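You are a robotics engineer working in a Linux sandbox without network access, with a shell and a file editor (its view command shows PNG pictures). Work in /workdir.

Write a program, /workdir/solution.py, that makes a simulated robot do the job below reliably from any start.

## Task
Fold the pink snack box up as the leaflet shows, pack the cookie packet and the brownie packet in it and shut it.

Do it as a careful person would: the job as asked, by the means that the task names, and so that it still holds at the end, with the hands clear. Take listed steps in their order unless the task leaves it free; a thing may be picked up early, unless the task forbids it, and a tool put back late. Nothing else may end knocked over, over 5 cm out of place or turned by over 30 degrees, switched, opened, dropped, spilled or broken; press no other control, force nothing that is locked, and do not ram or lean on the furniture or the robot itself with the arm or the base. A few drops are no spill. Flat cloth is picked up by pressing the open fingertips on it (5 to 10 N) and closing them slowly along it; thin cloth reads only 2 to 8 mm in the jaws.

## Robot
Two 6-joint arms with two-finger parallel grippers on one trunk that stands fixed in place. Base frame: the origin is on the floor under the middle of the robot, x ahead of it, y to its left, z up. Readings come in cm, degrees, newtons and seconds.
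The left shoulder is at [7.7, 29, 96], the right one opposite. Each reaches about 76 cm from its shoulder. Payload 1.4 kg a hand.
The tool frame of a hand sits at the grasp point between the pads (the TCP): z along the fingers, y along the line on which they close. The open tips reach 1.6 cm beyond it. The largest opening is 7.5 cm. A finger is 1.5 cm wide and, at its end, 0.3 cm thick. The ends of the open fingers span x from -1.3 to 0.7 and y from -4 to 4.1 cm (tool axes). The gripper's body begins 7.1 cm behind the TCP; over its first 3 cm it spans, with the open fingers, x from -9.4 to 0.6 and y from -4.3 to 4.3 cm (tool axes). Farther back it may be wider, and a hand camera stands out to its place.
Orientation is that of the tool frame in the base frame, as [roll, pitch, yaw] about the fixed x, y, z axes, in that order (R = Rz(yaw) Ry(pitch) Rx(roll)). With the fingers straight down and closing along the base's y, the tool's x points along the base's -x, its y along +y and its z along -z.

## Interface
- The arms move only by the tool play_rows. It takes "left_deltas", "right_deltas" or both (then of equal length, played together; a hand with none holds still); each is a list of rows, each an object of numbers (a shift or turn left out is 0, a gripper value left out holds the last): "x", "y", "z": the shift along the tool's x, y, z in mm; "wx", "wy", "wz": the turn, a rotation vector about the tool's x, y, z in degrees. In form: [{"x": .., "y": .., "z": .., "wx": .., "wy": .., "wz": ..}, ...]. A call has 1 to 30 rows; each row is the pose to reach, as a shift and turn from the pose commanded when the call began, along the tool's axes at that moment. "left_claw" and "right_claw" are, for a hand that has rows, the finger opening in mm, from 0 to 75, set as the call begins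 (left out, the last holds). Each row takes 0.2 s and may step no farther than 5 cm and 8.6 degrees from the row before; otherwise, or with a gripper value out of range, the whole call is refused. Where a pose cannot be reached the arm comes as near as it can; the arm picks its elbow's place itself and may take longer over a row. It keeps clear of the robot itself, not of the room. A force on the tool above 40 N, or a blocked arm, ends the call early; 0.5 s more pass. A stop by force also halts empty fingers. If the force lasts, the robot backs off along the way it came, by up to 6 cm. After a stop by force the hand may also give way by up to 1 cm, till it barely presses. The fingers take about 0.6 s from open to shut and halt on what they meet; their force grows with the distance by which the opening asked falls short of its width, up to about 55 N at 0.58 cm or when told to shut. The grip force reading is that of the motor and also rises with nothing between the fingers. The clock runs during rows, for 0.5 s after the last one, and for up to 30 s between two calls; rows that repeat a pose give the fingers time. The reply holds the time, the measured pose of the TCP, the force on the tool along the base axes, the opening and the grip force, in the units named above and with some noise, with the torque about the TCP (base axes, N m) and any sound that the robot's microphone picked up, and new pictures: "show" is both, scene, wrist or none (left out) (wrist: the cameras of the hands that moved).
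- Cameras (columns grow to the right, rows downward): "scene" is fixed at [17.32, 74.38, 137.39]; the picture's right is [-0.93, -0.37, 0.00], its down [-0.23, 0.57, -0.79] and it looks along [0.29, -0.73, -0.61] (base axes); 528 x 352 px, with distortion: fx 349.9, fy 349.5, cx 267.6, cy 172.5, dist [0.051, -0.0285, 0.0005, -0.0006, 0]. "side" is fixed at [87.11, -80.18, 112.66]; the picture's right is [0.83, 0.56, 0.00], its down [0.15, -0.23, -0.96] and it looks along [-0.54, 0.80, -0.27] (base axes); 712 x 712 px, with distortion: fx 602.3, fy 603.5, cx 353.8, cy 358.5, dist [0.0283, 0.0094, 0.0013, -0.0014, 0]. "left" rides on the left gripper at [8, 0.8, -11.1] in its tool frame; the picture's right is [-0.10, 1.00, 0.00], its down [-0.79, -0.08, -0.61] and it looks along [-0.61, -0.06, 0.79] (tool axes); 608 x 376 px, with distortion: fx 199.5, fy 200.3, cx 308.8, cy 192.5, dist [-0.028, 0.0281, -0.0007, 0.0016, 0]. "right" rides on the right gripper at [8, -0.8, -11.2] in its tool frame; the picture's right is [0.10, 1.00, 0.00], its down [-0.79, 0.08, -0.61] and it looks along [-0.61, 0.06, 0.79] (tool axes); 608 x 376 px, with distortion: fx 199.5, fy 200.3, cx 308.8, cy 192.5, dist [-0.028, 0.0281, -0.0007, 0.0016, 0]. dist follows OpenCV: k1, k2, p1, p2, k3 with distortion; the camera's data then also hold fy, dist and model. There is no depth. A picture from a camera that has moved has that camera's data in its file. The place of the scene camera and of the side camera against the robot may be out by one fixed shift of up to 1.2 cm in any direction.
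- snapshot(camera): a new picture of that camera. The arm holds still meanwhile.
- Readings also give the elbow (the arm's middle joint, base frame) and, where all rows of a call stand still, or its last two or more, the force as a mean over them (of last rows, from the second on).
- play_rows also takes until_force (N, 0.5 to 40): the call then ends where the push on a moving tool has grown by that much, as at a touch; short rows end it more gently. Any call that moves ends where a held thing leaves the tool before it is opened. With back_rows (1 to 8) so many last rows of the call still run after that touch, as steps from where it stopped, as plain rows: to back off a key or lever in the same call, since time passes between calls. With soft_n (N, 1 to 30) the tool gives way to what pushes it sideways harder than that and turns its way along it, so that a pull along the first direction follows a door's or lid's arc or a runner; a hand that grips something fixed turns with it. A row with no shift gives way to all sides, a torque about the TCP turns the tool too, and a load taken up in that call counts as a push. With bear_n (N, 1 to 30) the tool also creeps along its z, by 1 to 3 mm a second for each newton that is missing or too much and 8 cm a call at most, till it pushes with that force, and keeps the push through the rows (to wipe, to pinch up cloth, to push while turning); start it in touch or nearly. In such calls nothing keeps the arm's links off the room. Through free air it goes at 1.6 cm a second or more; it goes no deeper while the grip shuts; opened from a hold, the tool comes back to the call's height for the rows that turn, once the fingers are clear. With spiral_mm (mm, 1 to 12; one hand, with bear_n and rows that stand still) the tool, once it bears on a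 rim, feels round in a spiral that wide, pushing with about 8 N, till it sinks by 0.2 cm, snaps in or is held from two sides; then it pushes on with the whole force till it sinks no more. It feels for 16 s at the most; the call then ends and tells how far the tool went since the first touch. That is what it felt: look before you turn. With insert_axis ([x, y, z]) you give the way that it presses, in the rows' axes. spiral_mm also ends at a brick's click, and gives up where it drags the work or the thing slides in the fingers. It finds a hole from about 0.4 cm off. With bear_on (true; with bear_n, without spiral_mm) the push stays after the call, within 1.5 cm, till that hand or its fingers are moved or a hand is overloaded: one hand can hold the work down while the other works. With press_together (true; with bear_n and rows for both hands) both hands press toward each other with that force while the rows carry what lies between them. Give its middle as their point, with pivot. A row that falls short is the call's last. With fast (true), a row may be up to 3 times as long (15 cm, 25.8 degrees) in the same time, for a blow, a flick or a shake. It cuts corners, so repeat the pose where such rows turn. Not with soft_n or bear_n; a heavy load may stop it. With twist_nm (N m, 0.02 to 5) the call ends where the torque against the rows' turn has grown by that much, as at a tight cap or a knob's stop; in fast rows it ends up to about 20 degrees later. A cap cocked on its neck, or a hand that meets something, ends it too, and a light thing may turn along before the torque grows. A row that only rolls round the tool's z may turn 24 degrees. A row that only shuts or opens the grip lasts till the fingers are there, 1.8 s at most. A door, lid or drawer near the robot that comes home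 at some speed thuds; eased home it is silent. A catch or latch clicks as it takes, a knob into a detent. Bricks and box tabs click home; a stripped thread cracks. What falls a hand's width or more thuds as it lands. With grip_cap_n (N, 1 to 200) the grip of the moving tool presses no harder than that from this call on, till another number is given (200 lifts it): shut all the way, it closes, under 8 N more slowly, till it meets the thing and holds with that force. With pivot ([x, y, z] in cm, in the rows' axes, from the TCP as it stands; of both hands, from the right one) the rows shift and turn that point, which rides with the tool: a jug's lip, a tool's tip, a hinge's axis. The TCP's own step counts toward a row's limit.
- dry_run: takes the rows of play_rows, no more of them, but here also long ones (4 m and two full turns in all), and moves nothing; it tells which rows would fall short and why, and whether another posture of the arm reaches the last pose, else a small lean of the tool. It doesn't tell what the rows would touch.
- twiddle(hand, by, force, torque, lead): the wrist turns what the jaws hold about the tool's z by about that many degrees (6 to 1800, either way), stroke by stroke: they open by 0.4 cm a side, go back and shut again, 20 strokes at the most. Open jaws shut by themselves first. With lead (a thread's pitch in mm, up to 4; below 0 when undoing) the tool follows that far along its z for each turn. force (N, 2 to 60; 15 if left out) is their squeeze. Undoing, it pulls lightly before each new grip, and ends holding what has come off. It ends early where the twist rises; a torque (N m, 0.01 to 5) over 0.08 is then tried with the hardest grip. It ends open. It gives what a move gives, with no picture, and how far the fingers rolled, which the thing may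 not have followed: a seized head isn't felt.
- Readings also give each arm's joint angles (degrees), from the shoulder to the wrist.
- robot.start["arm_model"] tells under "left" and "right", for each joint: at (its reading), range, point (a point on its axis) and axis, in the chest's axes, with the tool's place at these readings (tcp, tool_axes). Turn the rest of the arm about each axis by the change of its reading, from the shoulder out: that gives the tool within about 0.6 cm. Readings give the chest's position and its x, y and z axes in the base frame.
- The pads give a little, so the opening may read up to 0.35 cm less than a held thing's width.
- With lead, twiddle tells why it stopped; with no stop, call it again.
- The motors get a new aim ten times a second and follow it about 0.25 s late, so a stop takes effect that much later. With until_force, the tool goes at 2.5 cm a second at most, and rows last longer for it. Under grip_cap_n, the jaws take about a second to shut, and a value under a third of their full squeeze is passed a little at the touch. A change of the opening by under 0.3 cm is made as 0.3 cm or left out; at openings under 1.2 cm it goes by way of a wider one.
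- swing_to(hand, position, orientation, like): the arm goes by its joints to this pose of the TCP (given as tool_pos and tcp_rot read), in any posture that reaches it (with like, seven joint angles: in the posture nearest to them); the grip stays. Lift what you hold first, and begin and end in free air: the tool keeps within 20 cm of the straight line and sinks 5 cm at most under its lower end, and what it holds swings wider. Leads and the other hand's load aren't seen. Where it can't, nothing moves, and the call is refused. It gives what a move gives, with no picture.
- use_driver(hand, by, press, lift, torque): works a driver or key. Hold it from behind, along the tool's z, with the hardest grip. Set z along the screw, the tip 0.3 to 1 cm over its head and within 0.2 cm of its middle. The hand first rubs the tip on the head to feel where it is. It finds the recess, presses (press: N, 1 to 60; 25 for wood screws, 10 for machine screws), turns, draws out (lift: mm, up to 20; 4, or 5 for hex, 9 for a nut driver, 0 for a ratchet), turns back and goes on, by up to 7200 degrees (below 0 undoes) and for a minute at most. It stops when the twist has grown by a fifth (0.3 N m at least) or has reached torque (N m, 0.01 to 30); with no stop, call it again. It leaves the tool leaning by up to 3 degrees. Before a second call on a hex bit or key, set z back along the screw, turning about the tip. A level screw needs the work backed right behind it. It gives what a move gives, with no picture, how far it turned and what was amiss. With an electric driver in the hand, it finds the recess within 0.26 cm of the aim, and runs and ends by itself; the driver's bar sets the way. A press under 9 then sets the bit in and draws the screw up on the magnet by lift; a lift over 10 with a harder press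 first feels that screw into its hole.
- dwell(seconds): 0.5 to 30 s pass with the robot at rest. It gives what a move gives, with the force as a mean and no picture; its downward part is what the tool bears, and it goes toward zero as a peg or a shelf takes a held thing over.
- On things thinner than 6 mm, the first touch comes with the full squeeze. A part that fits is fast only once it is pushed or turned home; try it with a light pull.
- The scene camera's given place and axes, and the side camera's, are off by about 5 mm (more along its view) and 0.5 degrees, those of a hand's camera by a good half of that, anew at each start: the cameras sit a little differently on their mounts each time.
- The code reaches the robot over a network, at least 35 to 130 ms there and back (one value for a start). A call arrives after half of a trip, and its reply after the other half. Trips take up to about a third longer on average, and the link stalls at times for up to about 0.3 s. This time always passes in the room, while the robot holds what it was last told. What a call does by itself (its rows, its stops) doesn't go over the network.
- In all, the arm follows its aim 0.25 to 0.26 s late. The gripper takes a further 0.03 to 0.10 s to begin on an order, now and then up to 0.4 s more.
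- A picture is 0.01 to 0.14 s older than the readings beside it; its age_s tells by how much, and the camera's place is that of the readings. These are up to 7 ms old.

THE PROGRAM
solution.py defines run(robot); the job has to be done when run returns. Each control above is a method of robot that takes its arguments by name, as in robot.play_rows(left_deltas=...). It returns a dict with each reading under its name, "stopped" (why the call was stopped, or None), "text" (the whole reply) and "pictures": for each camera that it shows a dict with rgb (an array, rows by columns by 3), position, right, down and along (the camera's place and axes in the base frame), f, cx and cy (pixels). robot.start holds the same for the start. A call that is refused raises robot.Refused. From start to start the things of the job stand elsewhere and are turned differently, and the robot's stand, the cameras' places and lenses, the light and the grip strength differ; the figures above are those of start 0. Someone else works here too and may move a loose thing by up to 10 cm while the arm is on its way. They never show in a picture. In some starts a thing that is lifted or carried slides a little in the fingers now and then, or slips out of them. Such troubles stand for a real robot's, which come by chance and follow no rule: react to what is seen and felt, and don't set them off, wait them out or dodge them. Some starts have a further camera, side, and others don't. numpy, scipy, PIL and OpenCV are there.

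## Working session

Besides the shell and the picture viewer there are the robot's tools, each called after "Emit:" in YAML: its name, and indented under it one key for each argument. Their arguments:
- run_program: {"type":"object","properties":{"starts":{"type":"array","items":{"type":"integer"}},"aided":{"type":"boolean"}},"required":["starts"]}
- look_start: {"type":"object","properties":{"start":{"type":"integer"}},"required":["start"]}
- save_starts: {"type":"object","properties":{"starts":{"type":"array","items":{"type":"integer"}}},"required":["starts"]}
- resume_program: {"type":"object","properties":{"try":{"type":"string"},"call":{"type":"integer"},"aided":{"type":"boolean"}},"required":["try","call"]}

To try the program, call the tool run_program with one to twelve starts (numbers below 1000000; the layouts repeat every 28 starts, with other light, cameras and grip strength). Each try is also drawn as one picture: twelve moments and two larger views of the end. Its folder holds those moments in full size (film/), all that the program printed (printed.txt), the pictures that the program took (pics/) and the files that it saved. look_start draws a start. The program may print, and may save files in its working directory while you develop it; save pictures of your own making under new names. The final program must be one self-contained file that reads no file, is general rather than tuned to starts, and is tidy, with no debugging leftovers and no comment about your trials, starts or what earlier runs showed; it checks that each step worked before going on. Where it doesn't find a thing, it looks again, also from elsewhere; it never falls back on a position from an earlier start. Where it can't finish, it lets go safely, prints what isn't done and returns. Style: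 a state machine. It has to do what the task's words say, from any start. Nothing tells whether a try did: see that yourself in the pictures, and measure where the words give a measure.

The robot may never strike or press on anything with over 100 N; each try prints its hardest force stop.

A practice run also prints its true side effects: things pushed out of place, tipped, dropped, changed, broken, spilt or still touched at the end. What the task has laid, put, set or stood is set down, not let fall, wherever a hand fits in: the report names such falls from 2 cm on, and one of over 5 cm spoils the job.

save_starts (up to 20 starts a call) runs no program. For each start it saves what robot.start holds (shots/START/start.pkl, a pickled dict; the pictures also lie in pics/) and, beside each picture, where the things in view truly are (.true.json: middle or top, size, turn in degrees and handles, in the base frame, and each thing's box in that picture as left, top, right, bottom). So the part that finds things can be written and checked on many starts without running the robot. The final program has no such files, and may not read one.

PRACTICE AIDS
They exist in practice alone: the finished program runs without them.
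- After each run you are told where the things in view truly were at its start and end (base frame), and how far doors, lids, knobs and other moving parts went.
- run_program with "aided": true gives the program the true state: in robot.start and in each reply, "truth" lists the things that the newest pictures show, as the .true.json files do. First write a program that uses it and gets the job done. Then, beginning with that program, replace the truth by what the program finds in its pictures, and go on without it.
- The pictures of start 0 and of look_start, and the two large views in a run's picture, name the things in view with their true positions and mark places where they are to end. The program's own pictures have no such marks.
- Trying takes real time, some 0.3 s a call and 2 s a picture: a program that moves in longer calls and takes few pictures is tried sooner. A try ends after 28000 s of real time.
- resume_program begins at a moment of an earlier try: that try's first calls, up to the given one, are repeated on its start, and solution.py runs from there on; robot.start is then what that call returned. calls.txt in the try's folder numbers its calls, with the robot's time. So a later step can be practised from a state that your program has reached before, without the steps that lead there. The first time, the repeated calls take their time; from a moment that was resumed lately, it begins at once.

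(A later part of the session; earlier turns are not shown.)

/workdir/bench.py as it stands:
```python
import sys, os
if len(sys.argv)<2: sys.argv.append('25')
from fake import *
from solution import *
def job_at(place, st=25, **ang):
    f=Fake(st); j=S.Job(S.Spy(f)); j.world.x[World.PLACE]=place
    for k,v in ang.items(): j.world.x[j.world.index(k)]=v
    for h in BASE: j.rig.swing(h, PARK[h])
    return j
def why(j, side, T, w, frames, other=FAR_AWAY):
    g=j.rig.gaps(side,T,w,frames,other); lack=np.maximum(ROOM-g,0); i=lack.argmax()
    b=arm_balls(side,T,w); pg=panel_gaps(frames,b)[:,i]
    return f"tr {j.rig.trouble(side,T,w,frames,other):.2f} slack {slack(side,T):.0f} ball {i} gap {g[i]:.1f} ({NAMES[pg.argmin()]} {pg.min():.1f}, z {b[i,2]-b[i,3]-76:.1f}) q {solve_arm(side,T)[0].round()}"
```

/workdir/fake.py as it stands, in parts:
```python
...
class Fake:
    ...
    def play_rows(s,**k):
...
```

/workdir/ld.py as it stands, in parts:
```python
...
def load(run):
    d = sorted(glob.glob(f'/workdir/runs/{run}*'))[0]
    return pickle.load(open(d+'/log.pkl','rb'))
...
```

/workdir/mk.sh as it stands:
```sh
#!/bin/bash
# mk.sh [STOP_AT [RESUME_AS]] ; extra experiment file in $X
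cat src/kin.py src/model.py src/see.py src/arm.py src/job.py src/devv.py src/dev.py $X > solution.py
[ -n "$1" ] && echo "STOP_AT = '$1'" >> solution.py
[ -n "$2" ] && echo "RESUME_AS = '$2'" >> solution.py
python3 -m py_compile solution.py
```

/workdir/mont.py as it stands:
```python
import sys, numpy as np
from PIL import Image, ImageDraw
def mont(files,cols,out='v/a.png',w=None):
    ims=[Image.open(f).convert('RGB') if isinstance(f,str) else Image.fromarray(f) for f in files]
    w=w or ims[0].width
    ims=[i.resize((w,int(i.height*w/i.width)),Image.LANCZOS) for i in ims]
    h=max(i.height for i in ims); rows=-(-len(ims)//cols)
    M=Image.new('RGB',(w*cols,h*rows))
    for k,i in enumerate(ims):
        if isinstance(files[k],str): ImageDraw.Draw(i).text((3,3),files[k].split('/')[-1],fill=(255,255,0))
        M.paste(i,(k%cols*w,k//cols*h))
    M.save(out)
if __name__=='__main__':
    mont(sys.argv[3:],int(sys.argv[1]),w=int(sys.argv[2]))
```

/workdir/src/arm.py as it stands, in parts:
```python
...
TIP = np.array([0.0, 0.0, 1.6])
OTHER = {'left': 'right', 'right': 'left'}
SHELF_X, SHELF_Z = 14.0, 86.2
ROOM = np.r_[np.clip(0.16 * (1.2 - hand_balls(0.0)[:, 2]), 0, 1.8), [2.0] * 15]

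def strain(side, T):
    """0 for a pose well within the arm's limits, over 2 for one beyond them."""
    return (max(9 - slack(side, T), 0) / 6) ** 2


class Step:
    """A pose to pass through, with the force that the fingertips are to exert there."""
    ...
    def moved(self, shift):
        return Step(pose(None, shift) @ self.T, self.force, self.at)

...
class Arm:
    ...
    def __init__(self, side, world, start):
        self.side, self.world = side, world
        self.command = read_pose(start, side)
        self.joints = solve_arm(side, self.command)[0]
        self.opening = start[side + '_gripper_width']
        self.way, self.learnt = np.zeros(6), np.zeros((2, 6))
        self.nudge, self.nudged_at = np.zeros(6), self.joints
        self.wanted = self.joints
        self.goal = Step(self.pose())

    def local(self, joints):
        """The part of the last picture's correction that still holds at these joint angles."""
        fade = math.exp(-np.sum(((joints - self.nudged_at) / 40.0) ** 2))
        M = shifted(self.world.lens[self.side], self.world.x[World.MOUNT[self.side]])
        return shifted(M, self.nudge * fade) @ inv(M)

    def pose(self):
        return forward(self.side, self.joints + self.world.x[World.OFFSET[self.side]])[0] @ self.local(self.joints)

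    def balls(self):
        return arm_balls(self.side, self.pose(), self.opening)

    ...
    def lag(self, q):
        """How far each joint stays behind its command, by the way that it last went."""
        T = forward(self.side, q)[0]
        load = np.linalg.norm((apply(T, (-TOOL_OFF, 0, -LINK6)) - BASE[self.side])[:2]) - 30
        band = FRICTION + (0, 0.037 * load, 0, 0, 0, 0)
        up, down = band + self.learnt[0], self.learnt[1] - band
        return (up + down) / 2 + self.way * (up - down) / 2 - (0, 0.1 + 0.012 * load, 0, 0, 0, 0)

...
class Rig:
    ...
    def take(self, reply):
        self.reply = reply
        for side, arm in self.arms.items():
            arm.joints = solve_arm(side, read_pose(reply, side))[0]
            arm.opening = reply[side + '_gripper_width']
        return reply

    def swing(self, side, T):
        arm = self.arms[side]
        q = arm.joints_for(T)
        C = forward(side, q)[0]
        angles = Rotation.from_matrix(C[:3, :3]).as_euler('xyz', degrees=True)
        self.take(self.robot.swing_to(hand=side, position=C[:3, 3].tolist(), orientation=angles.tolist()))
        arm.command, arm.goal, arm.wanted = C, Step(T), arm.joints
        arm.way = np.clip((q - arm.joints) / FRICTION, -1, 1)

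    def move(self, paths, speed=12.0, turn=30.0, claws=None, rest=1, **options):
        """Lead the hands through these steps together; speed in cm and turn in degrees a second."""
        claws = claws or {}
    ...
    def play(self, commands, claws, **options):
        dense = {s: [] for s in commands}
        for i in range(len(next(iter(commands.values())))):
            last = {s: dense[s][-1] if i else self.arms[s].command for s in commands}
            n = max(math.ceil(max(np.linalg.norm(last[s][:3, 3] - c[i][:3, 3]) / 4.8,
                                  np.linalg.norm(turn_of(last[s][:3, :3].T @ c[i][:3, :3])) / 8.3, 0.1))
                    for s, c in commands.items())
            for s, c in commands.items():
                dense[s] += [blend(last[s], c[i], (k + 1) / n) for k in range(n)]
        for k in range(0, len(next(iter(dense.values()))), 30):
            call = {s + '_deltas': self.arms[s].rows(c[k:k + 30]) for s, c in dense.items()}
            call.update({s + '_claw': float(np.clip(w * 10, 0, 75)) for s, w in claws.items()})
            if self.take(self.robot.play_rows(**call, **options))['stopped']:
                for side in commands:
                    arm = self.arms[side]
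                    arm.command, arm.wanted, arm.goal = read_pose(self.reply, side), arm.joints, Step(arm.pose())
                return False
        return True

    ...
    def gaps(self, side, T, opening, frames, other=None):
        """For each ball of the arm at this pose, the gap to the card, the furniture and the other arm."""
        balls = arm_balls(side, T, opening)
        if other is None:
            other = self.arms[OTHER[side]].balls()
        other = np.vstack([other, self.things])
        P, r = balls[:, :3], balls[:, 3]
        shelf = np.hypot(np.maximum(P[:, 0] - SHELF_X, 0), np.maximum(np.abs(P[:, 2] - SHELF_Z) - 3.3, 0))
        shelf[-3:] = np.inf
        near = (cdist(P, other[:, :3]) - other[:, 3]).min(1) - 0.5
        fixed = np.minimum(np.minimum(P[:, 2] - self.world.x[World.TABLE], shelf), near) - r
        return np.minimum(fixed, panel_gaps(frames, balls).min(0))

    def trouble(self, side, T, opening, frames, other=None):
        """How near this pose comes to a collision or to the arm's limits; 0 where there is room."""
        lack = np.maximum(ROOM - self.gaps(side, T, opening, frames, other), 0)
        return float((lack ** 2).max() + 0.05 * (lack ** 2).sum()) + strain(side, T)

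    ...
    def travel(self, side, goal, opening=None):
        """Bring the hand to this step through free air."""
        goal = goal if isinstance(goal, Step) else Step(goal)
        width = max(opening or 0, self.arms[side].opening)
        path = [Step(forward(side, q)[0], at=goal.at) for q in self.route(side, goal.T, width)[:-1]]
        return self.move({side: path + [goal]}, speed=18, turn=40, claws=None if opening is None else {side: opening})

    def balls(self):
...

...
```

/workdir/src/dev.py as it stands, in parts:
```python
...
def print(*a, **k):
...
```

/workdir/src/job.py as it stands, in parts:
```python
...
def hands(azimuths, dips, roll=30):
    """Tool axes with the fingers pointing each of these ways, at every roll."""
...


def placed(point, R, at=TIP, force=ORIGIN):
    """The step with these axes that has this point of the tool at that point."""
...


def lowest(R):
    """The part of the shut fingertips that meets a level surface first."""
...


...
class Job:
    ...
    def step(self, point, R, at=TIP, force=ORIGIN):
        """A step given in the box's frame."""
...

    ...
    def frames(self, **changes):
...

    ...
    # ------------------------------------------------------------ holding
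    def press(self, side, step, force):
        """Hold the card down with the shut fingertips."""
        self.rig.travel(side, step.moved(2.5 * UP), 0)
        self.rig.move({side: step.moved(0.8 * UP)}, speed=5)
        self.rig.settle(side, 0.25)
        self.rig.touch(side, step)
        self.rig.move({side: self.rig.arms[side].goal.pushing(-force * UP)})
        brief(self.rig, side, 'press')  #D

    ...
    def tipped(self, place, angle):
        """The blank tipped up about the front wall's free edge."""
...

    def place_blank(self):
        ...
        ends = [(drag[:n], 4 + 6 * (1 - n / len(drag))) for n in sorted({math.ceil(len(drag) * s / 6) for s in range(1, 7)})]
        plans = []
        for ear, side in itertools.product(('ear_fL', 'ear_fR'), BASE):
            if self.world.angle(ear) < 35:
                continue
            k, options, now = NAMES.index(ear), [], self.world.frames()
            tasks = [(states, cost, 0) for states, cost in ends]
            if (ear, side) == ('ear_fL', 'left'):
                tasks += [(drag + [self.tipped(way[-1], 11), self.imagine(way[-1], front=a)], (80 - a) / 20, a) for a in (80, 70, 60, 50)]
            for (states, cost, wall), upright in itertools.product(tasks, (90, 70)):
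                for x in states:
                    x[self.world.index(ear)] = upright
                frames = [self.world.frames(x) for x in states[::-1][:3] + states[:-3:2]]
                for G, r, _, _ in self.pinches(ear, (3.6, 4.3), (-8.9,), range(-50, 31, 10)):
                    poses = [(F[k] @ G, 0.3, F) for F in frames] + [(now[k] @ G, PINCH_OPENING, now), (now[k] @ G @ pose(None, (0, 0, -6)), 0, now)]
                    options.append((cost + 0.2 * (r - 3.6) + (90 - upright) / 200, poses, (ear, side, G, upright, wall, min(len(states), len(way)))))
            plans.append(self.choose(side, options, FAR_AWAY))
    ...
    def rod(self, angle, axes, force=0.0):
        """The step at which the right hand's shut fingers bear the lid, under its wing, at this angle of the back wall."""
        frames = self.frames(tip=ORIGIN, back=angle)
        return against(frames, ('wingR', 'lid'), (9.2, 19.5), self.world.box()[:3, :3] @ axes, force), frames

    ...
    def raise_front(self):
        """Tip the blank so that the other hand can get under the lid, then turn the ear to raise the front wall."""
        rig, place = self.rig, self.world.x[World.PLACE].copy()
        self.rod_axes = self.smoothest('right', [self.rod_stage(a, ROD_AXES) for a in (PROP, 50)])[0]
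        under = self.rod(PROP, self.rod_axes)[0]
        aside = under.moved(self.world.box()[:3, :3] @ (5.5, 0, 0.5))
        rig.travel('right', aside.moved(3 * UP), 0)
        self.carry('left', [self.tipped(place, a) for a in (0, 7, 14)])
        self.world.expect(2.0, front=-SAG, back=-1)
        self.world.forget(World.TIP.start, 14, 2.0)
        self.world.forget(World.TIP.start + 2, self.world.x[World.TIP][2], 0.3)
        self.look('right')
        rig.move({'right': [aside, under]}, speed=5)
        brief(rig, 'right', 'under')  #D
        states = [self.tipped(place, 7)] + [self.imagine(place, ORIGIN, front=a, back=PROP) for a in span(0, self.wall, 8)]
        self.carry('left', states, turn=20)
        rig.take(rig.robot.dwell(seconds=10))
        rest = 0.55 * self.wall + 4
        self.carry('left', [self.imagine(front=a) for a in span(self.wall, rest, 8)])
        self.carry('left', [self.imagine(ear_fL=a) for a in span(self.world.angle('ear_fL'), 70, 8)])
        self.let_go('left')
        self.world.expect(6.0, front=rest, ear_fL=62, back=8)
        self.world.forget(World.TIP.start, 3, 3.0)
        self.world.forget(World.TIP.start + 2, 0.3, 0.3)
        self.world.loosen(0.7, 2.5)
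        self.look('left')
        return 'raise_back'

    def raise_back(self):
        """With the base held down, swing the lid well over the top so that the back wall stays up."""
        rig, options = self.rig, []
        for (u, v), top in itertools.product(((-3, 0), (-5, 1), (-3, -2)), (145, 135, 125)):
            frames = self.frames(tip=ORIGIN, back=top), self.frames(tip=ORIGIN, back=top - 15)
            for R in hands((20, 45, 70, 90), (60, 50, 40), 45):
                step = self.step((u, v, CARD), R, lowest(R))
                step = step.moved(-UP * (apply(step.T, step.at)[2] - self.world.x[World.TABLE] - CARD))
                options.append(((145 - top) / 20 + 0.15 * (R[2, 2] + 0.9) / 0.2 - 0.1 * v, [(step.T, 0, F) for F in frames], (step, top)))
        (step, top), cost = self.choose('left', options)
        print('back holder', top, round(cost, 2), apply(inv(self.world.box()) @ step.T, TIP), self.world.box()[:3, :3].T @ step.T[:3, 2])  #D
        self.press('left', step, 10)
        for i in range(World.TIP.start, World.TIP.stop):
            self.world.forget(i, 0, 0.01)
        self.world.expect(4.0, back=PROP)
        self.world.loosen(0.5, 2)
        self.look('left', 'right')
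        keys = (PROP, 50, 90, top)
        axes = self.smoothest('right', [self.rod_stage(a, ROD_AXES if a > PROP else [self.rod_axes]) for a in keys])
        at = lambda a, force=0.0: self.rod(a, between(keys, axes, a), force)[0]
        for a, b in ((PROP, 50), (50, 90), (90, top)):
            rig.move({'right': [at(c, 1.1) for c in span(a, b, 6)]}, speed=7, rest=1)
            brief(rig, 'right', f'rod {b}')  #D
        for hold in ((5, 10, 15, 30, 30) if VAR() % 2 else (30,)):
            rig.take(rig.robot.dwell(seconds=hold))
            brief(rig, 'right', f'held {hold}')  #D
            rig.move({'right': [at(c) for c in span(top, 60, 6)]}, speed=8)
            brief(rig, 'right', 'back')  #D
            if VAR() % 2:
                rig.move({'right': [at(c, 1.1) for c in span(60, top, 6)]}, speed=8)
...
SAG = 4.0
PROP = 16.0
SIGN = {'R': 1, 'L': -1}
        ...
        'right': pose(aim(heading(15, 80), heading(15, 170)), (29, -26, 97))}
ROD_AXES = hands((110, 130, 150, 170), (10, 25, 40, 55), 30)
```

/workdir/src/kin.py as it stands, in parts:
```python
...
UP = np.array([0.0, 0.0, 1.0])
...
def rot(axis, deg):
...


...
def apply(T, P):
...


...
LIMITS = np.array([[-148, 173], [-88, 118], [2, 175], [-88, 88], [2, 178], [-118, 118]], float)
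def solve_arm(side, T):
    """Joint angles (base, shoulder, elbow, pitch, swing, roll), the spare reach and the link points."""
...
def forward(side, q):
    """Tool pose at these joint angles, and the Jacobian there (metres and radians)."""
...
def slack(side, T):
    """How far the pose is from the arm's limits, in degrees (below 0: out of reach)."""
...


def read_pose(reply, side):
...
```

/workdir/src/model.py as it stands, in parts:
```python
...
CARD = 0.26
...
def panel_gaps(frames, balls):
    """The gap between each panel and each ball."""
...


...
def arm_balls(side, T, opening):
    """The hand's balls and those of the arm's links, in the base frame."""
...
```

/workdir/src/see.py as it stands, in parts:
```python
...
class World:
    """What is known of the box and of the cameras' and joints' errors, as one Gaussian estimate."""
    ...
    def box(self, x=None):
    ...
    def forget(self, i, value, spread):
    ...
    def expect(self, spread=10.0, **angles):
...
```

```bash
cd /workdir; python3 - <<'E'
import re
s=open('src/job.py').read()
s=s.replace("(9.2, 19.5), self.world.box()[:3, :3] @ axes, force), frames","(9.0, 16.8), rot(UP, self.world.x[World.PLACE][2]) @ axes, force), frames")
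s=s.replace("PROP = 16.0","PROP = 29.0")
s=s.replace("ROD_AXES = hands((110, 130, 150, 170), (10, 25, 40, 55), 30)","ROD_AXES = hands((130, 150, 170, 190), (10, 20, 30, 45), 20)")
s=s.replace("self.tipped(way[-1], 11)","self.tipped(way[-1], 15)")
s=s.replace("for a in (0, 7, 14)])","for a in (0, 9, 18)])").replace("self.world.forget(World.TIP.start, 14, 2.0)","self.world.forget(World.TIP.start, 18, 2.0)")
s=s.replace("states = [self.tipped(place, 7)] +","states = [self.tipped(place, 9)] +")
s=s.replace("""        self.world.expect(6.0, front=rest, ear_fL=62, back=8)
        self.world.forget(World.TIP.start, 3, 3.0)
        self.world.forget(World.TIP.start + 2, 0.3, 0.3)
""","""        self.world.expect(6.0, front=rest, ear_fL=62)
        self.world.expect(2.0, back=2)
        self.world.forget(World.TIP.start, 11, 3.0)
        self.world.forget(World.TIP.start + 2, 1.2, 0.4)
""")
s=s.replace("""        self.press('left', step, 10)
        for i in""","""        self.press('left', step, 10, 4.5)
        for i in""")
s=s.replace("""    def press(self, side, step, force):
        \"\"\"Hold the card down with the shut fingertips.\"\"\"
        self.rig.travel(side, step.moved(2.5 * UP), 0)""","""    def press(self, side, step, force, above=2.5):
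        \"\"\"Hold the card down with the shut fingertips.\"\"\"
        self.rig.travel(side, step.moved(above * UP), 0)""")
s=s.replace("step = self.step((u, v, CARD), R, lowest(R))\n                step = step.moved(-UP * (apply(step.T, step.at)[2] - self.world.x[World.TABLE] - CARD))","step = placed(apply(frames[0][0], (u, v, CARD)), frames[0][0][:3, :3] @ R, lowest(R))")
s=s.replace("at(c, 1.1)","at(c, 1.5)")
open('src/job.py','w').write(s)
E
./mk.sh; for s in 25 0 21 3; do python3 fake.py $s 2>&1 | grep -v '^==' ; done
```

```text
plan_ear ('ear_fL', 'left') 0.11 [ 0.12  0.   -0.99] holder [ 1.41 -8.85  0.55] [-0.    0.37 -0.93]
place ear_fL left [0.77 0.64 0.  ] 90 60 2 2 1.3 [ 42.   6. -95.] 0.0
smoothest right 2.15 [(-9, 2, -5, 1, -9, -4), (-9, 2, -5, 1, -9, -4)]
back holder 125 2.17 [-2.96 -1.86 -0.44] [ 0.17  0.3  -0.94]
smoothest right 2.63 [(-9, 2, -5, 1, -9, -4), (-9, 2, -5, -1, -10, -2), (-10, -2, -2, 1, -10, 2), (-9, -2, -3, 1, -10, 2)]
time 152 calls 72
plan_ear ('ear_fL', 'left') 0.1 [ 0.12  0.   -0.99] holder [ 1.26 -8.6   0.55] [-0.07  0.37 -0.93]
place ear_fL left [0.98 0.17 0.  ] 70 50 4 4 4.28 [ 39.   8. -95.] 0.0
call 35 arms gap 46.9 table 10.9 shelf 0.7
call 37 arms gap 51.2 table 8.9 shelf -0.8
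call 38 arms gap 50.6 table 6.0 shelf -0.7
call 39 arms gap 50.6 table 6.0 shelf 0.2
call 41 arms gap 47.5 table 6.6 shelf 0.4
smoothest right 3.27 [(-9, 2, -3, 2, 10, -2), (-9, 2, -3, 2, 10, -2)]
call 45 right slack 1.1 [  10.   48.  112.  -28.  149. -117.]
call 48 right slack 1.1 [  10.   50.  112.  -30.  149. -117.]
call 48 arms gap 27.0 table 0.2 shelf 2.0
call 49 arms gap 20.1 table 0.2 shelf 2.5
call 51 arms gap 20.6 table 0.2 shelf 14.5
call 52 arms gap 21.5 table 0.2 shelf 14.5
call 53 arms gap 21.5 table 0.2 shelf 14.5
call 54 arms gap 21.9 table 0.2 shelf 15.2
back holder 125 1.56 [-2.97 -1.88 -0.4 ] [ 0.22  0.45 -0.87]
call 57 arms gap 15.3 table 0.2 shelf 8.7
call 58 arms gap 17.2 table 0.2 shelf 6.6
call 59 arms gap 17.2 table 0.2 shelf 6.3
call 60 arms gap 17.2 table 0.2 shelf 6.3
smoothest right 3.93 [(-9, 2, -3, 2, 10, -2), (-9, 2, -3, 2, 10, -2), (-10, -2, -2, 0, 7, -8), (-9, -2, -3, 3, 4, -9)]
call 68 right slack 0.5 [   7.   39.  112.  -10.  155. -118.]
time 153 calls 72
plan_ear ('ear_fL', 'left') 0.1 [ 0.12  0.   -0.99] holder [ 1.4  -8.83  0.55] [-0.05  0.37 -0.93]
place ear_fL left [0.98 0.17 0.  ] 70 50 2 2 2.41 [ 38.  13. -95.] 0.2
smoothest right 0.96 [(-9, -2, -3, 2, -10, -2), (-9, -2, -3, 2, -10, -2)]
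call 46 arms gap 30.1 table 5.6 shelf 1.0
call 48 arms gap 30.2 table 2.1 shelf 1.0
call 49 arms gap 19.5 table 2.1 shelf 1.5
back holder 125 1.56 [-2.97 -1.88 -0.4 ] [ 0.22  0.45 -0.87]
smoothest right 1.73 [(-9, -2, -3, 2, -10, -2), (-9, -2, -3, 2, -10, -2), (-9, -2, -5, 3, -10, -2), (-9, -2, -5, 3, -10, -2)]
time 148 calls 72
plan_ear ('ear_fL', 'left') 0.1 [ 0.12  0.   -0.99] holder [ 1.24 -8.56  0.55] [-0.04  0.37 -0.93]
place ear_fL left [0.98 0.17 0.  ] 70 50 3 3 3.74 [ 40.   7. -95.] 0.0
call 35 arms gap 40.3 table 10.9 shelf 1.5
call 37 arms gap 45.2 table 8.9 shelf 1.0
call 38 arms gap 44.4 table 6.0 shelf 1.3
smoothest right 1.07 [(-9, 2, -3, -1, -10, -2), (-10, 2, -2, -1, -10, -2)]
call 49 left slack 0.9 [-11.  66.  65.  87.  67.  -8.]
back holder 125 1.56 [-2.97 -1.88 -0.4 ] [ 0.22  0.45 -0.87]
smoothest right 1.64 [(-9, 2, -3, -1, -10, -2), (-9, 2, -3, -1, -10, -2), (-10, -2, -2, 1, -10, 2), (-9, -2, -3, 1, -10, 2)]
time 149 calls 72
```

Emit:
run_program:
  starts: [53,21]
  aided: true

```text
start 53: the program ran to its end; ended at 273 s after 94 calls; force stops 0; side effects: none; picture: runs/014_start53/film.png
truly, at the start (base frame, cm): pink snack box middle [45.2, 7.1, 76.1], turned -106.0 degrees; cookie packet middle [60.1, -20.4, 77.6], turned -130.0 degrees; pink snack box inside top [45.6, 7.0, 76.3], turned -106.0 degrees; brownie packet middle [54.5, -27.2, 77.6], turned -130.0 degrees; pink snack box left front ear middle [39.9, 20.3, 76.1], turned to -0.0 degrees (shut 90.0, open 0.0); pink snack box left inner wall middle [50.0, 23.9, 76.1], turned to 0.0 degrees (shut 90.0, open 0.0); pink snack box left wall top middle [49.2, 21.1, 76.1], turned to 0.0 degrees (shut 90.0, open 0.0); pink snack box left outer wall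 middle [48.3, 18.2, 76.1], turned to 0.0 degrees (shut 90.0, open 0.0); pink snack box front wall middle [36.8, 9.5, 76.1], turned to 0.0 degrees (shut 90.0, open 0.0)
truly, at the end (base frame, cm): pink snack box middle [36.8, 6.9, 76.1], turned -119.0 degrees; cookie packet middle [60.1, -20.4, 77.6], turned -130.0 degrees; pink snack box inside top [37.1, 6.7, 76.3], turned -119.0 degrees; brownie packet middle [54.5, -27.2, 77.6], turned -130.0 degrees; pink snack box front wall middle [29.5, 10.9, 77.7], turned to 36.3 degrees (shut 90.0, open 0.0); pink snack box left front ear middle [35.4, 18.2, 79.8], turned to 74.7 degrees (shut 90.0, open 0.0); pink snack box left outer wall middle [42.3, 17.0, 76.2], turned to 0.0 degrees (shut 90.0, open 0.0); pink snack box back wall middle [44.5, 2.7, 76.2], turned to 0.0 degrees (shut 90.0, open 0.0); pink snack box right lid wing middle [47.6, -10.0, 76.2], turned to 0.0 degrees (shut 90.0, open 0.0); pink snack box left wall top middle [43.7, 19.7, 76.2], turned to 0.9 degrees (shut 90.0, open 0.0); pink snack box right outer wall middle [31.3, -3.2, 76.2], turned to 0.0 degrees (shut 90.0, open 0.0); pink snack box left back ear middle [49.7, 12.6, 76.2], turned to 1.0 degrees (shut 90.0, open 0.0); pink snack box right front ear middle [24.2, 1.0, 77.7], turned to 0.6 degrees (shut 90.0, open 0.0); pink snack box lid middle [52.1, -1.4, 76.2], turned to -0.0 degrees (shut 90.0, open 0.0); pink snack box tuck flap middle [59.3, -5.4, 76.2], turned to 0.3 degrees (shut 90.0, open 0.0); pink snack box left inner wall middle [45.1, 22.2, 76.3], turned to 0.9 degrees (shut 90.0, open 0.0)
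truly, parts that move: pink snack box left front ear turns from 90 (shut) to 0 (open) degrees: -0 at the start, -0 to 145.7 on the way, 74.7 at the end; pink snack box left inner wall turns from 90 (shut) to 0 (open) degrees: 0 at the start, 0 to 1.2 on the way, 0.9 at the end; pink snack box left wall top turns from 90 (shut) to 0 (open) degrees: 0 at the start, 0 to 1.3 on the way, 0.9 at the end; pink snack box left outer wall turns from 90 (shut) to 0 (open) degrees: 0 at the start, 0 to 1 on the way, 0 at the end; pink snack box front wall turns from 90 (shut) to 0 (open) degrees: 0 at the start, -4.9 to 66.9 on the way, 36.3 at the end; pink snack box back wall turns from 90 (shut) to 0 (open) degrees: -0 at the start, -0.6 to 0.4 on the way, 0 at the end; pink snack box left back ear turns from 90 (shut) to 0 (open) degrees: 0 at the start, 0 to 1.3 on the way, 1 at the end; pink snack box right outer wall turns from 90 (shut) to 0 (open) degrees: 0 at the start, -1.3 to 0.2 on the way, 0 at the end

start 21: the program ran to its end; ended at 83 s after 49 calls; force stops 0; side effects: none; picture: runs/014_start21/film.png
truly, at the start (base frame, cm): pink snack box middle [37.5, 7.9, 76.1], turned -97.0 degrees; cookie packet middle [48.5, -13.7, 77.6], turned -103.0 degrees; pink snack box inside top [37.9, 7.9, 76.3], turned -97.0 degrees; brownie packet middle [46.4, -22.2, 77.6], turned -103.0 degrees; pink snack box front wall middle [28.8, 9.0, 76.1], turned to 0.0 degrees (shut 90.0, open 0.0); pink snack box right front ear middle [27.6, -2.2, 76.1], turned to -0.0 degrees (shut 90.0, open 0.0); pink snack box left front ear middle [30.2, 20.1, 76.1], turned to -0.0 degrees (shut 90.0, open 0.0); pink snack box right outer wall middle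 [36.1, -3.5, 76.1], turned to 0.0 degrees (shut 90.0, open 0.0); pink snack box right wall top middle [35.8, -6.4, 76.1], turned to 0.0 degrees (shut 90.0, open 0.0); pink snack box left outer wall middle [38.8, 19.4, 76.1], turned to 0.0 degrees (shut 90.0, open 0.0); pink snack box right inner wall middle [35.4, -9.4, 76.1], turned to 0.0 degrees (shut 90.0, open 0.0); pink snack box back wall middle [46.2, 6.9, 76.1], turned to -0.0 degrees (shut 90.0, open 0.0); pink snack box left wall top middle [39.2, 22.3, 76.1], turned to 0.0 degrees (shut 90.0, open 0.0); pink snack box right back ear middle [44.8, -4.2, 76.1], turned to 0.0 degrees (shut 90.0, open 0.0); pink snack box left inner wall middle [39.5, 25.2, 76.1], turned to 0.0 degrees (shut 90.0, open 0.0); pink snack box left back ear middle [47.4, 18.0, 76.1], turned to 0.0 degrees (shut 90.0, open 0.0)
truly, at the end (base frame, cm): pink snack box middle [37.5, 8.0, 76.2], turned -97.0 degrees; cookie packet middle [48.5, -13.7, 77.6], turned -103.0 degrees; pink snack box inside top [37.9, 8.0, 76.3], turned -97.0 degrees; brownie packet middle [46.4, -22.2, 77.6], turned -103.0 degrees; pink snack box left front ear middle [30.2, 19.6, 77.9], turned to 39.3 degrees (shut 90.0, open 0.0); pink snack box left wall top middle [39.2, 22.4, 76.2], turned to -0.0 degrees (shut 90.0, open 0.0); pink snack box left inner wall middle [39.6, 25.3, 76.2], turned to -0.0 degrees (shut 90.0, open 0.0); pink snack box left outer wall middle [38.9, 19.4, 76.2], turned to 0.0 degrees (shut 90.0, open 0.0); pink snack box front wall middle [28.8, 9.1, 76.2], turned to 0.0 degrees (shut 90.0, open 0.0); pink snack box left back ear middle [47.5, 18.1, 76.2], turned to 0.0 degrees (shut 90.0, open 0.0); pink snack box back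 wall middle [46.2, 7.0, 76.2], turned to -0.0 degrees (shut 90.0, open 0.0); pink snack box right front ear middle [27.5, -2.1, 76.2], turned to 0.0 degrees (shut 90.0, open 0.0); pink snack box right inner wall middle [35.4, -9.3, 76.2], turned to -0.0 degrees (shut 90.0, open 0.0); snack board middle [47.4, -17.9, 76.3], turned -103.0 degrees; pink snack box right outer wall middle [36.1, -3.4, 76.2], turned to 0.0 degrees (shut 90.0, open 0.0); pink snack box right wall top middle [35.8, -6.3, 76.2], turned to -0.0 degrees (shut 90.0, open 0.0)
truly, parts that move: pink snack box front wall turns from 90 (shut) to 0 (open) degrees: 0 at the start, 0 to 0 on the way, 0 at the end; pink snack box right front ear turns from 90 (shut) to 0 (open) degrees: -0 at the start, -0 to -0 on the way, 0 at the end; pink snack box left front ear turns from 90 (shut) to 0 (open) degrees: -0 at the start, -0 to 75.7 on the way, 39.3 at the end; pink snack box right outer wall turns from 90 (shut) to 0 (open) degrees: 0 at the start, 0 to 0 on the way, 0 at the end; pink snack box right wall top turns from 90 (shut) to 0 (open) degrees: 0 at the start, 0 to 0 on the way, -0 at the end; pink snack box left outer wall turns from 90 (shut) to 0 (open) degrees: 0 at the start, 0 to 0 on the way, 0 at the end; pink snack box right inner wall turns from 90 (shut) to 0 (open) degrees: 0 at the start, 0 to 0 on the way, -0 at the end; pink snack box back wall turns from 90 (shut) to 0 (open) degrees: -0 at the start, -0 to -0 on the way, -0 at the end
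```

```bash
cd /workdir; for d in $(ls -d runs/* | tail -2); do echo $d; cat $d/out.txt; done
```

```text
runs/014_start21
== 17 t32 -> lift_ear box=37.5,7.9,-97
plan_ear ('ear_fL', 'left') 0.1 [ 0.12  0.   -0.99] holder [ 1.39 -8.83  0.55] [-0.05  0.37 -0.93]
25 press r 2.0,-8.3,-0.3 F 0,0,-9 w 0.0 box=37.5,8.0,-97
27 look  l 0.89 n95 d 0.3,-0.1,-0.5 
33 touch -0.05 l -14.8,-8.6,0.0 F 0,-0,-8 w 5.05 
34 push l -13.9,-8.6,0.1 F 3,0,-1 w 5.09 
35 lift l -12.0,-8.5,4.4 F 2,0,-1 w 5.05 efL=48
36 stand l -9.5,-8.6,5.6 F 6,-1,-14 w 5.09 efL=76
39 look  l 0.89 n102 d 0.3,0.0,-0.6 efL=42/39
== 40 t74 -> place_blank efL=39 box=37.5,8.0,-97
place ear_fL left [0.94 0.34 0.  ] 70 50 1 1 1.93 [  38.    9. -100.] 0.0
42 look  l 0.89 n97 d 0.4,-0.0,-0.8 efL=42/39
43   >> left hand out of reach, approached as far as the arm can: row 2 (row 2: the arm would meet the robot's body; short by 1.2 cm and 1.0 degrees)
44   >> left hand out of reach, approached as far as the arm can: row 1 (row 1: the arm would meet the robot's body; short by 0.9 cm and 1.0 degrees)
47   >> left hand out of reach, approached as far as the arm can: row 1 (row 1: the arm would meet the robot's body; short by 0.7 cm and 0.0 degrees)
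47 round l -14.8,-11.0,6.0 F 62,36,-59 w 2.66 
48 shut l -14.8,-11.0,5.9 F 62,36,-58 w 0.0 
49 look  l 0.92 n96 d 0.3,-0.1,-0.8 efL=42/39
Traceback (most recent call last):
  File "solution.py", line 1381, in run
    state = getattr(job, state)(); count += 1
  File "solution.py", line 1183, in place_blank
    self.carry(side, [self.imagine(**{ear: a}) for a in span(self.world.angle(ear), upright, 10)])
    ~~~~~~~~~~^^^^^^^^^^^^^^^^^^^^^^^^^^^^^^^^^^^^^^^^^^^^^^^^^^^^^^^^^^^^^^^^^^^^^^^^^^^^^^^^^^^^
  File "solution.py", line 1010, in carry
    k, G = NAMES.index(self.grips[side]), self.grip_pose(side)
                       ~~~~~~~~~~^^^^^^
KeyError: 'left'

runs/014_start53
== 17 t29 -> lift_ear box=45.2,7.1,-106
plan_ear ('ear_fL', 'left') 0.11 [ 0.12  0.   -0.99] holder [ 1.41 -8.84  0.55] [-0.    0.37 -0.93]
25 press r 2.1,-8.1,-0.3 F 0,-0,-9 w 0.0 
27 look  l 0.93 n100 d 0.3,-0.0,-0.6 
33 touch 0.68 l -14.7,-8.2,-0.7 F 0,-0,-3 w 4.99 
34 push l -14.2,-8.2,-0.6 F 3,-0,-1 w 5.02 
35 lift l -11.9,-8.1,3.8 F 1,-0,-1 w 5.02 efL=50
36 stand l -5.9,-7.6,3.6 F -1,-0,-3 w 4.99 efL=123
39 look  l 0.95 n103 d 0.4,0.1,-0.6 efL=67/64
== 40 t71 -> place_blank efL=64 box=45.2,7.1,-106
place ear_fL left [0.77 0.64 0.  ] 90 60 2 2 1.3 [ 42.   6. -95.] 0.0
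42 look  l 0.91 n142 d 0.5,0.0,-0.6 efL=67/64
45 round l -10.1,-8.8,4.1 F -0,0,-0 w 2.59 
46 shut l -10.1,-8.8,4.1 F -0,-0,0 w 0.22 efL=66
47 look  l 0.90 n156 d 0.4,-0.3,-0.5 
48 carried l -8.3,-9.0,4.6 F -1,-1,1 w 0.22 efL=89 box=44.8,6.8,-106
49 carried l -8.1,-9.1,4.5 F -1,-0,0 w 0.22 box=41.1,5.5,-96
50 look  l 0.87 n170 d 0.4,-0.1,-0.6 efL=94/89
== 51 t86 -> raise_front efL=89 box=41.2,5.6,-96
smoothest right 3.52 [(-8, 5, -3, -3, -8, -5), (-10, 2, -2, -1, -9, -5)]
53   >> left hand out of reach, approached as far as the arm can: row 3 (row 3: the arm would meet the robot's body; short by 0.7 cm and 4.0 degrees)
53 carried l -8.6,-9.2,4.0 F 5,46,-88 w 0.22 F=-3 efL=88 box=40.8,5.7,-96,t4,z77.1
54 look  r 0.00 n4 d 0.8,-0.2,-0.6 efL=94/88
55 under r 9.1,16.1,-7.3 F -0,0,-1 w 0.0 F=-5 B=-1 oR=-1 box=40.9,5.9,-96,t3,z77.0
56   >> left hand out of reach, approached as far as the arm can: row 21 (row 21: joint 4 at its end (1 is at the shoulder); short by 0.5 cm and 4.0 degrees)
56 carried l -8.5,-4.0,4.6 F -1,3,1 w 0.19 F=64 B=0 efL=85 ebL=1 oL=1 box=39.9,5.1,-98
58   >> left hand out of reach, approached as far as the arm can: row 1 (row 1: joint 4 at its end (1 is at the shoulder); short by 1.3 cm and 1.0 degrees)
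58 carried l -8.6,-5.1,4.6 F 1,16,-17 w 0.19 F=67 box=38.7,5.5,-98
59   >> left hand out of reach, approached as far as the arm can: row 1 (row 1: joint 4 at its end (1 is at the shoulder); short by 0.7 cm and 7.0 degrees)
59 carried l -8.6,-5.2,4.6 F 15,2,-3 w 0.19 box=38.6,5.5,-98
61   >> left hand out of reach, approached as far as the arm can: row 1 (row 1: joint 4 at its end (1 is at the shoulder); short by 1.4 cm and 1.0 degrees)
62 look  l 0.90 n207 d 0.7,-0.2,-0.9 F=41/36
== 63 t116 -> raise_back F=36 efL=74 ebL=1 oL=1 box=38.4,5.5,-98
back holder 125 2.17 [-2.96 -1.74 -0.11] [ 0.17  0.47 -0.87]
65 STOP stopped in row 1 (left hand): the held thing left the tool; the commanded pose is now the measured one
68 press l -3.2,-2.1,-0.8 F -0,-1,-9 w 0.0 efR=1 oR=0 efL=75 oL=0 tL=1 wL=1 box=36.7,7.0,-119
70 look  l+r 0.15 n113 d 2.5,-1.4,23.8 F=41/36 B=24/0
smoothest right 3.43 [(-8, 5, -3, -3, -8, -5), (-10, 2, -2, -1, -10, -2), (-9, 2, -3, -2, -10, 2), (-9, -2, -3, -1, -7, 7)]
71 rod 50 r 8.9,13.7,6.5 F -1,1,2 w 0.0 
72 rod 90 r 9.2,6.9,10.6 F -3,2,0 w 0.0 iL=1
73 rod 125 r 9.4,-0.3,8.6 F -7,4,1 w 0.0 
74 held 5 r 9.4,-0.3,8.7 F -6,4,1 w 0.0 
75 back r 9.2,13.0,7.6 F -2,2,2 w 0.0 
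77 held 10 r 9.4,-0.4,8.6 F -6,4,1 w 0.0 
78 back r 9.2,12.9,7.4 F -1,1,2 w 0.0 
80 held 15 r 9.2,-0.3,8.6 F -5,4,1 w 0.0 
81 back r 9.2,12.9,7.5 F -1,1,2 w 0.0 
83 held 30 r 9.3,-0.2,8.5 F -5,3,1 w 0.0 box=36.7,6.9,-119
84 back r 9.2,12.9,7.4 F -1,1,2 w 0.0 
86 held 30 r 9.3,-0.2,8.6 F -5,3,1 w 0.0 box=36.8,6.9,-119
87 back r 9.1,13.0,7.5 F -1,1,1 w 0.0 
93 look  l+r 0.03 n212 d 2.7,-1.6,26.2 F=41/36 B=81/0
== 94 t273 -> None F=36 efR=1 efL=75 ebL=1 tL=1 iL=1 box=36.8,6.9,-119
```

```bash
cd /workdir; cat > t3.py <<'E'
from bench import *
import pickle
for d,ns in (('014_start21',(41,43,44,47)),('014_start53',(44,49,52,53,56,58,59,61))):
    L=pickle.load(open(f'runs/{d}/log.pkl','rb'))
    for e in L:
        if e['n'] in ns and 'time' in e:
            T=read_pose(e,'left'); C=e['cmd']['left']
            out=[]
            for X in (T,C):
                b=arm_balls('left',X,2.6)[:-3]; P=b[:,:3]
                g=np.hypot(np.maximum(P[:,0]-14,0),np.maximum(np.abs(P[:,2]-86.2)-3.3,0))-b[:,3]; i=g.argmin()
                out.append(f"gap {g[i]:.1f} ball {i} {P[i].round(1)} q {solve_arm('left',X)[0].round().astype(int)}")
            print(d[-2:],e['n'],' | '.join(out), e['x'][:6].round(1) if e['n']==ns[0] else '')
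print([ (j['range']) for j in L[0]['arm_model']['left']['joints']] if 'joints' in L[0]['arm_model']['left'] else L[0]['arm_model']['left'])
E
python3 t3.py
```

```text
21 41 gap 2.1 ball 71 [17.8 32.1 87.9] q [ 19  16 141  24  37  17] | gap 2.0 ball 71 [17.7 32.  87.7] q [ 19  17 142  24  36  17] [-1.5 -0.8  0.7 -2.4  2.6 -0.8]
21 43 gap 2.3 ball 71 [18.  31.5 87.5] q [ 18  17 142  22  37  15] | gap 2.5 ball 71 [18.2 30.  86.2] q [ 14  20 144  13  38   9] 
21 44 gap 2.3 ball 71 [18.  31.5 87.6] q [ 18  17 142  22  37  15] | gap 2.1 ball 71 [17.8 29.6 86. ] q [ 13  21 144  12  38   8] 
21 47 gap 2.3 ball 71 [18.  31.5 87.6] q [ 18  17 142  22  37  15] | gap 2.8 ball 71 [18.5 27.3 83.8] q [  7  26 146  -2  40  -2] 
53 44 gap 8.9 ball 71 [24.6 26.5 86.2] q [  0  10 144  -8  60  -5] | gap 9.5 ball 71 [25.2 26.2 86.3] q [ -1  10 143  -8  60  -5] [-1.8 -0.1  0.4 -3.6  2.9  1.6]
53 49 gap 3.8 ball 71 [19.5 17.  84.3] q [-33   7 150 -10 103 -23] | gap 3.5 ball 71 [19.2 17.  84.4] q [-33   6 150  -9 105 -25] 
53 52 gap 3.8 ball 71 [19.5 16.9 84.3] q [-33   7 150 -10 104 -24] | gap 3.5 ball 71 [19.2 17.  84.4] q [-33   6 150  -9 105 -25] 
53 53 gap 2.5 ball 71 [18.2 17.2 82.6] q [-36   5 158 -23 108 -24] | gap 2.4 ball 72 [17.7 19.4 94.5] q [-42  14 170 -57 119 -21] 
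53 56 gap 9.2 ball 83 [ 19.2  25.6 102.2] q [-19  63  58  86  79 -14] | gap 6.8 ball 83 [20.4 25.3 98.8] q [-18  78  35  88  78 -12] 
53 58 gap 9.2 ball 83 [ 19.2  25.5 102.2] q [-19  63  60  87  78 -14] | gap 13.2 ball 83 [ 14.8  26.5 107.2] q [-22  34  99  51  85 -19] 
53 59 gap 9.2 ball 83 [ 19.2  25.6 102.2] q [-19  63  60  87  78 -14] | gap 10.4 ball 83 [ 19.1  28.2 103.5] q [-8 56 74 76 59 -9] 
53 61 gap 9.2 ball 83 [ 19.2  25.5 102.2] q [-19  63  61  87  78 -14] | gap 9.8 ball 83 [ 19.6  28.9 102.7] q [-5 60 59 88 62 -6] 
{'at': [-27.93, 5.65, 0.0, 101.5, 72.98, 90.64, -27.4], 'range': [[-148.0, 173.0], [-88.0, 118.0], [0.0, 0.0], [2.0, 175.0], [-88.0, 88.0], [2.0, 178.0], [-118.0, 118.0]], 'point': [[6.0, 30.0, -4.09], [7.77, 30.93, 0.0], [7.77, 30.93, 0.0], [10.06, 32.15, 26.27], [32.31, 43.95, 24.78], [35.78, 45.79, 17.38], [32.27, 43.97, 13.86]], 'axis': [[0.0, 0.0, -1.0], [-0.4684, 0.8835, 0.0], [0.0, 0.0, 0.0], [-0.4684, 0.8835, 0.0], [-0.4684, 0.8835, 0.0], [0.8835, 0.4684, -0.0022], [0.0071, -0.0088, 0.9999]], 'slides': [False, False, False, False, False, False, False], 'tcp': [27.78, 44.05, 0.79], 'tool_axes': [[-0.9999, -0.0093, 0.007], [-0.0093, 0.9999, 0.0089], [-0.0071, 0.0088, -0.9999]]}
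```

```bash
cd /workdir; python3 mont.py 2 600 runs/014_start53/o047_left.jpg runs/014_start53/o050_left.jpg runs/014_start53/o062_left.jpg runs/014_start21/o049_left.jpg
```

```text
(no output)
```

View /workdir/v/a.png

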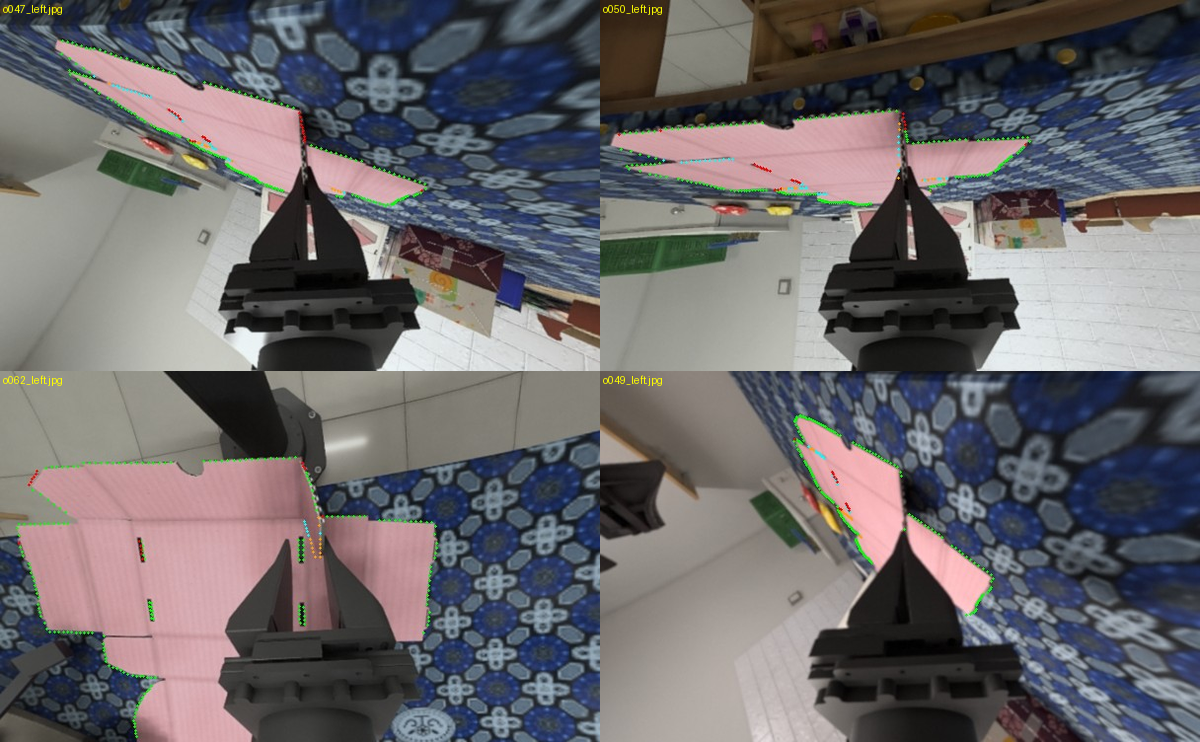

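```bash
cd /workdir
python3 - <<'E'
s=open('src/arm.py').read()
s=s.replace("SHELF_X, SHELF_Z = 14.0, 86.2","SHELF_X, SHELF_Z = 16.0, 86.2")
s=s.replace('''def strain(side, T):
    """0 for a pose well within the arm's limits, over 2 for one beyond them."""
    return (max(9 - slack(side, T), 0) / 6) ** 2


''','''def shelf_gaps(balls):
    """The gaps between an arm's balls and the beam that the arms stand on."""
    P = balls[:, :3]
    gaps = np.hypot(np.maximum(P[:, 0] - SHELF_X, 0), np.maximum(np.abs(P[:, 2] - SHELF_Z) - 5.3, 0)) - balls[:, 3]
    gaps[-5:] = np.inf
    return gaps


''')
s=s.replace('''        self.goal = Step(self.pose())

    def local''','''        self.goal = Step(self.pose())
        self.in_step = False

    def strain(self, T):
        """0 for a pose well within the arm's limits, over 3 for one beyond them."""
        q, spare, _ = solve_arm(self.side, T)
        q = q - self.world.x[World.OFFSET[self.side]]
        room = min((q - LIMITS[:, 0]).min(), (LIMITS[:, 1] - q).min(), (q[2] - 28) * 0.7, spare * 12)
        return (max(11 - room, 0) / 5) ** 2

    def local''')
s=s.replace('''        arm.command, arm.goal, arm.wanted = C, Step(T), arm.joints
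''','''        arm.command, arm.goal, arm.wanted, arm.in_step = C, Step(T), arm.joints, True
''')
s=s.replace('''            if self.take(self.robot.play_rows(**call, **options))['stopped']:
                for side in commands:
                    arm = self.arms[side]
                    arm.command, arm.wanted, arm.goal = read_pose(self.reply, side), arm.joints, Step(arm.pose())
                return False
''','''            reply = self.take(self.robot.play_rows(**call, **options))
            if reply['stopped'] or 'out of reach' in reply['text']:
                for side in commands:
                    arm = self.arms[side]
                    arm.command = forward(side, arm.joints + (0 if reply['stopped'] else arm.lag(arm.joints)))[0]
                    arm.wanted, arm.goal, arm.in_step = arm.joints, Step(arm.pose(), at=arm.goal.at), False
                return False
''')
s=s.replace('''        shelf = np.hypot(np.maximum(P[:, 0] - SHELF_X, 0), np.maximum(np.abs(P[:, 2] - SHELF_Z) - 3.3, 0))
        shelf[-3:] = np.inf
        near = (cdist(P, other[:, :3]) - other[:, 3]).min(1) - 0.5
        fixed = np.minimum(np.minimum(P[:, 2] - self.world.x[World.TABLE], shelf), near) - r
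        return np.minimum(fixed, panel_gaps(frames, balls).min(0))
''','''        shelf = shelf_gaps(balls)
        if shelf.min() < 4:
            as_read = forward(side, solve_arm(side, T)[0] - self.world.x[World.OFFSET[side]])[0]
            shelf = shelf_gaps(arm_balls(side, as_read, opening))
        near = (cdist(P, other[:, :3]) - other[:, 3]).min(1) - 1.0
        fixed = np.minimum(P[:, 2] - self.world.x[World.TABLE], near) - r
        return np.minimum(np.minimum(fixed, shelf), panel_gaps(frames, balls).min(0))
''')
s=s.replace("+ strain(side, T)","+ self.arms[side].strain(T)")
s=s.replace('''        width = max(opening or 0, self.arms[side].opening)
        path = [Step(forward(side, q)[0], at=goal.at) for q in self.route(side, goal.T, width)[:-1]]
        return self.move({side: path + [goal]}, speed=18, turn=40, claws=None if opening is None else {side: opening})
''','''        arm = self.arms[side]
        for _ in range(2):
            if not arm.in_step:
                self.swing(side, arm.goal.T)
            route = self.route(side, goal.T, max(opening or 0, arm.opening))
            path = [Step(forward(side, q)[0], at=goal.at) for q in route[:-1]] + [goal]
            if self.move({side: path}, speed=18, turn=40, claws=None if opening is None else {side: opening}):
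                return True
        return False
''')
open('src/arm.py','w').write(s)
E
python3 - <<'E'
import pickle
L=pickle.load(open('/workdir/runs/014_start53/log.pkl','rb'))
print(L[56]['text'][:900]); print([k for k in L[56]])
E
```

```text
time: 100.2
left_tool_pos: [37.87, 14.78, 81.78]
left_tcp_rot: [-176.5, -29.0, 177.7]
left_contact_force: [-1.6, 0.7, 3.2]
left_wrist_torque: [0.03, -0.24, 0.05]
left_gripper_width: 0.19
left_grip_force: 56.5
left_joint angles: [18.5, 62.8, 0.0, 57.9, 86.5, 78.8, 14.4]
left_elbow: [30.09, 21.9, 108.08]
left hand out of reach, approached as far as the arm can: row 21 (row 21: joint 4 at its end (1 is at the shoulder); short by 0.5 cm and 4.0 degrees)
right_tool_pos: [56.6, -6.3, 79.33]
right_tcp_rot: [110.8, 24.5, 153.5]
right_contact_force: [-3.2, -0.6, 1.8]
right_wrist_torque: [0.01, 0.05, 0.03]
right_gripper_width: 0.0
right_grip_force: 29.9
right_joint angles: [11.4, 57.9, 0.0, 99.7, -42.6, 49.7, 47.2]
right_elbow: [29.9, -25.2, 110.0]
left joints allow a turn about the tool's z of: [130.0, -100.0]
chest position: [-0.02, -0.01, 96.0]
chest axes: [[1.0, 0.0, 0.0], [0.0, 1.0, 0.0], [0.
['stopped', 'text', 'time', 'left_tool_pos', 'left_tcp_rot', 'left_contact_force', 'left_wrist_torque', 'left_gripper_width', 'left_grip_force', 'left_joint angles', 'left_elbow', 'left hand out of reach, approached as far as the arm can', 'right_tool_pos', 'right_tcp_rot', 'right_contact_force', 'right_wrist_torque', 'right_gripper_width', 'right_grip_force', 'right_joint angles', 'right_elbow', "left joints allow a turn about the tool's z of", 'chest position', 'chest axes', 'truth', 'pictures', 'call', 'n', 'wall', 'cmd', 'x', 'P']
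```

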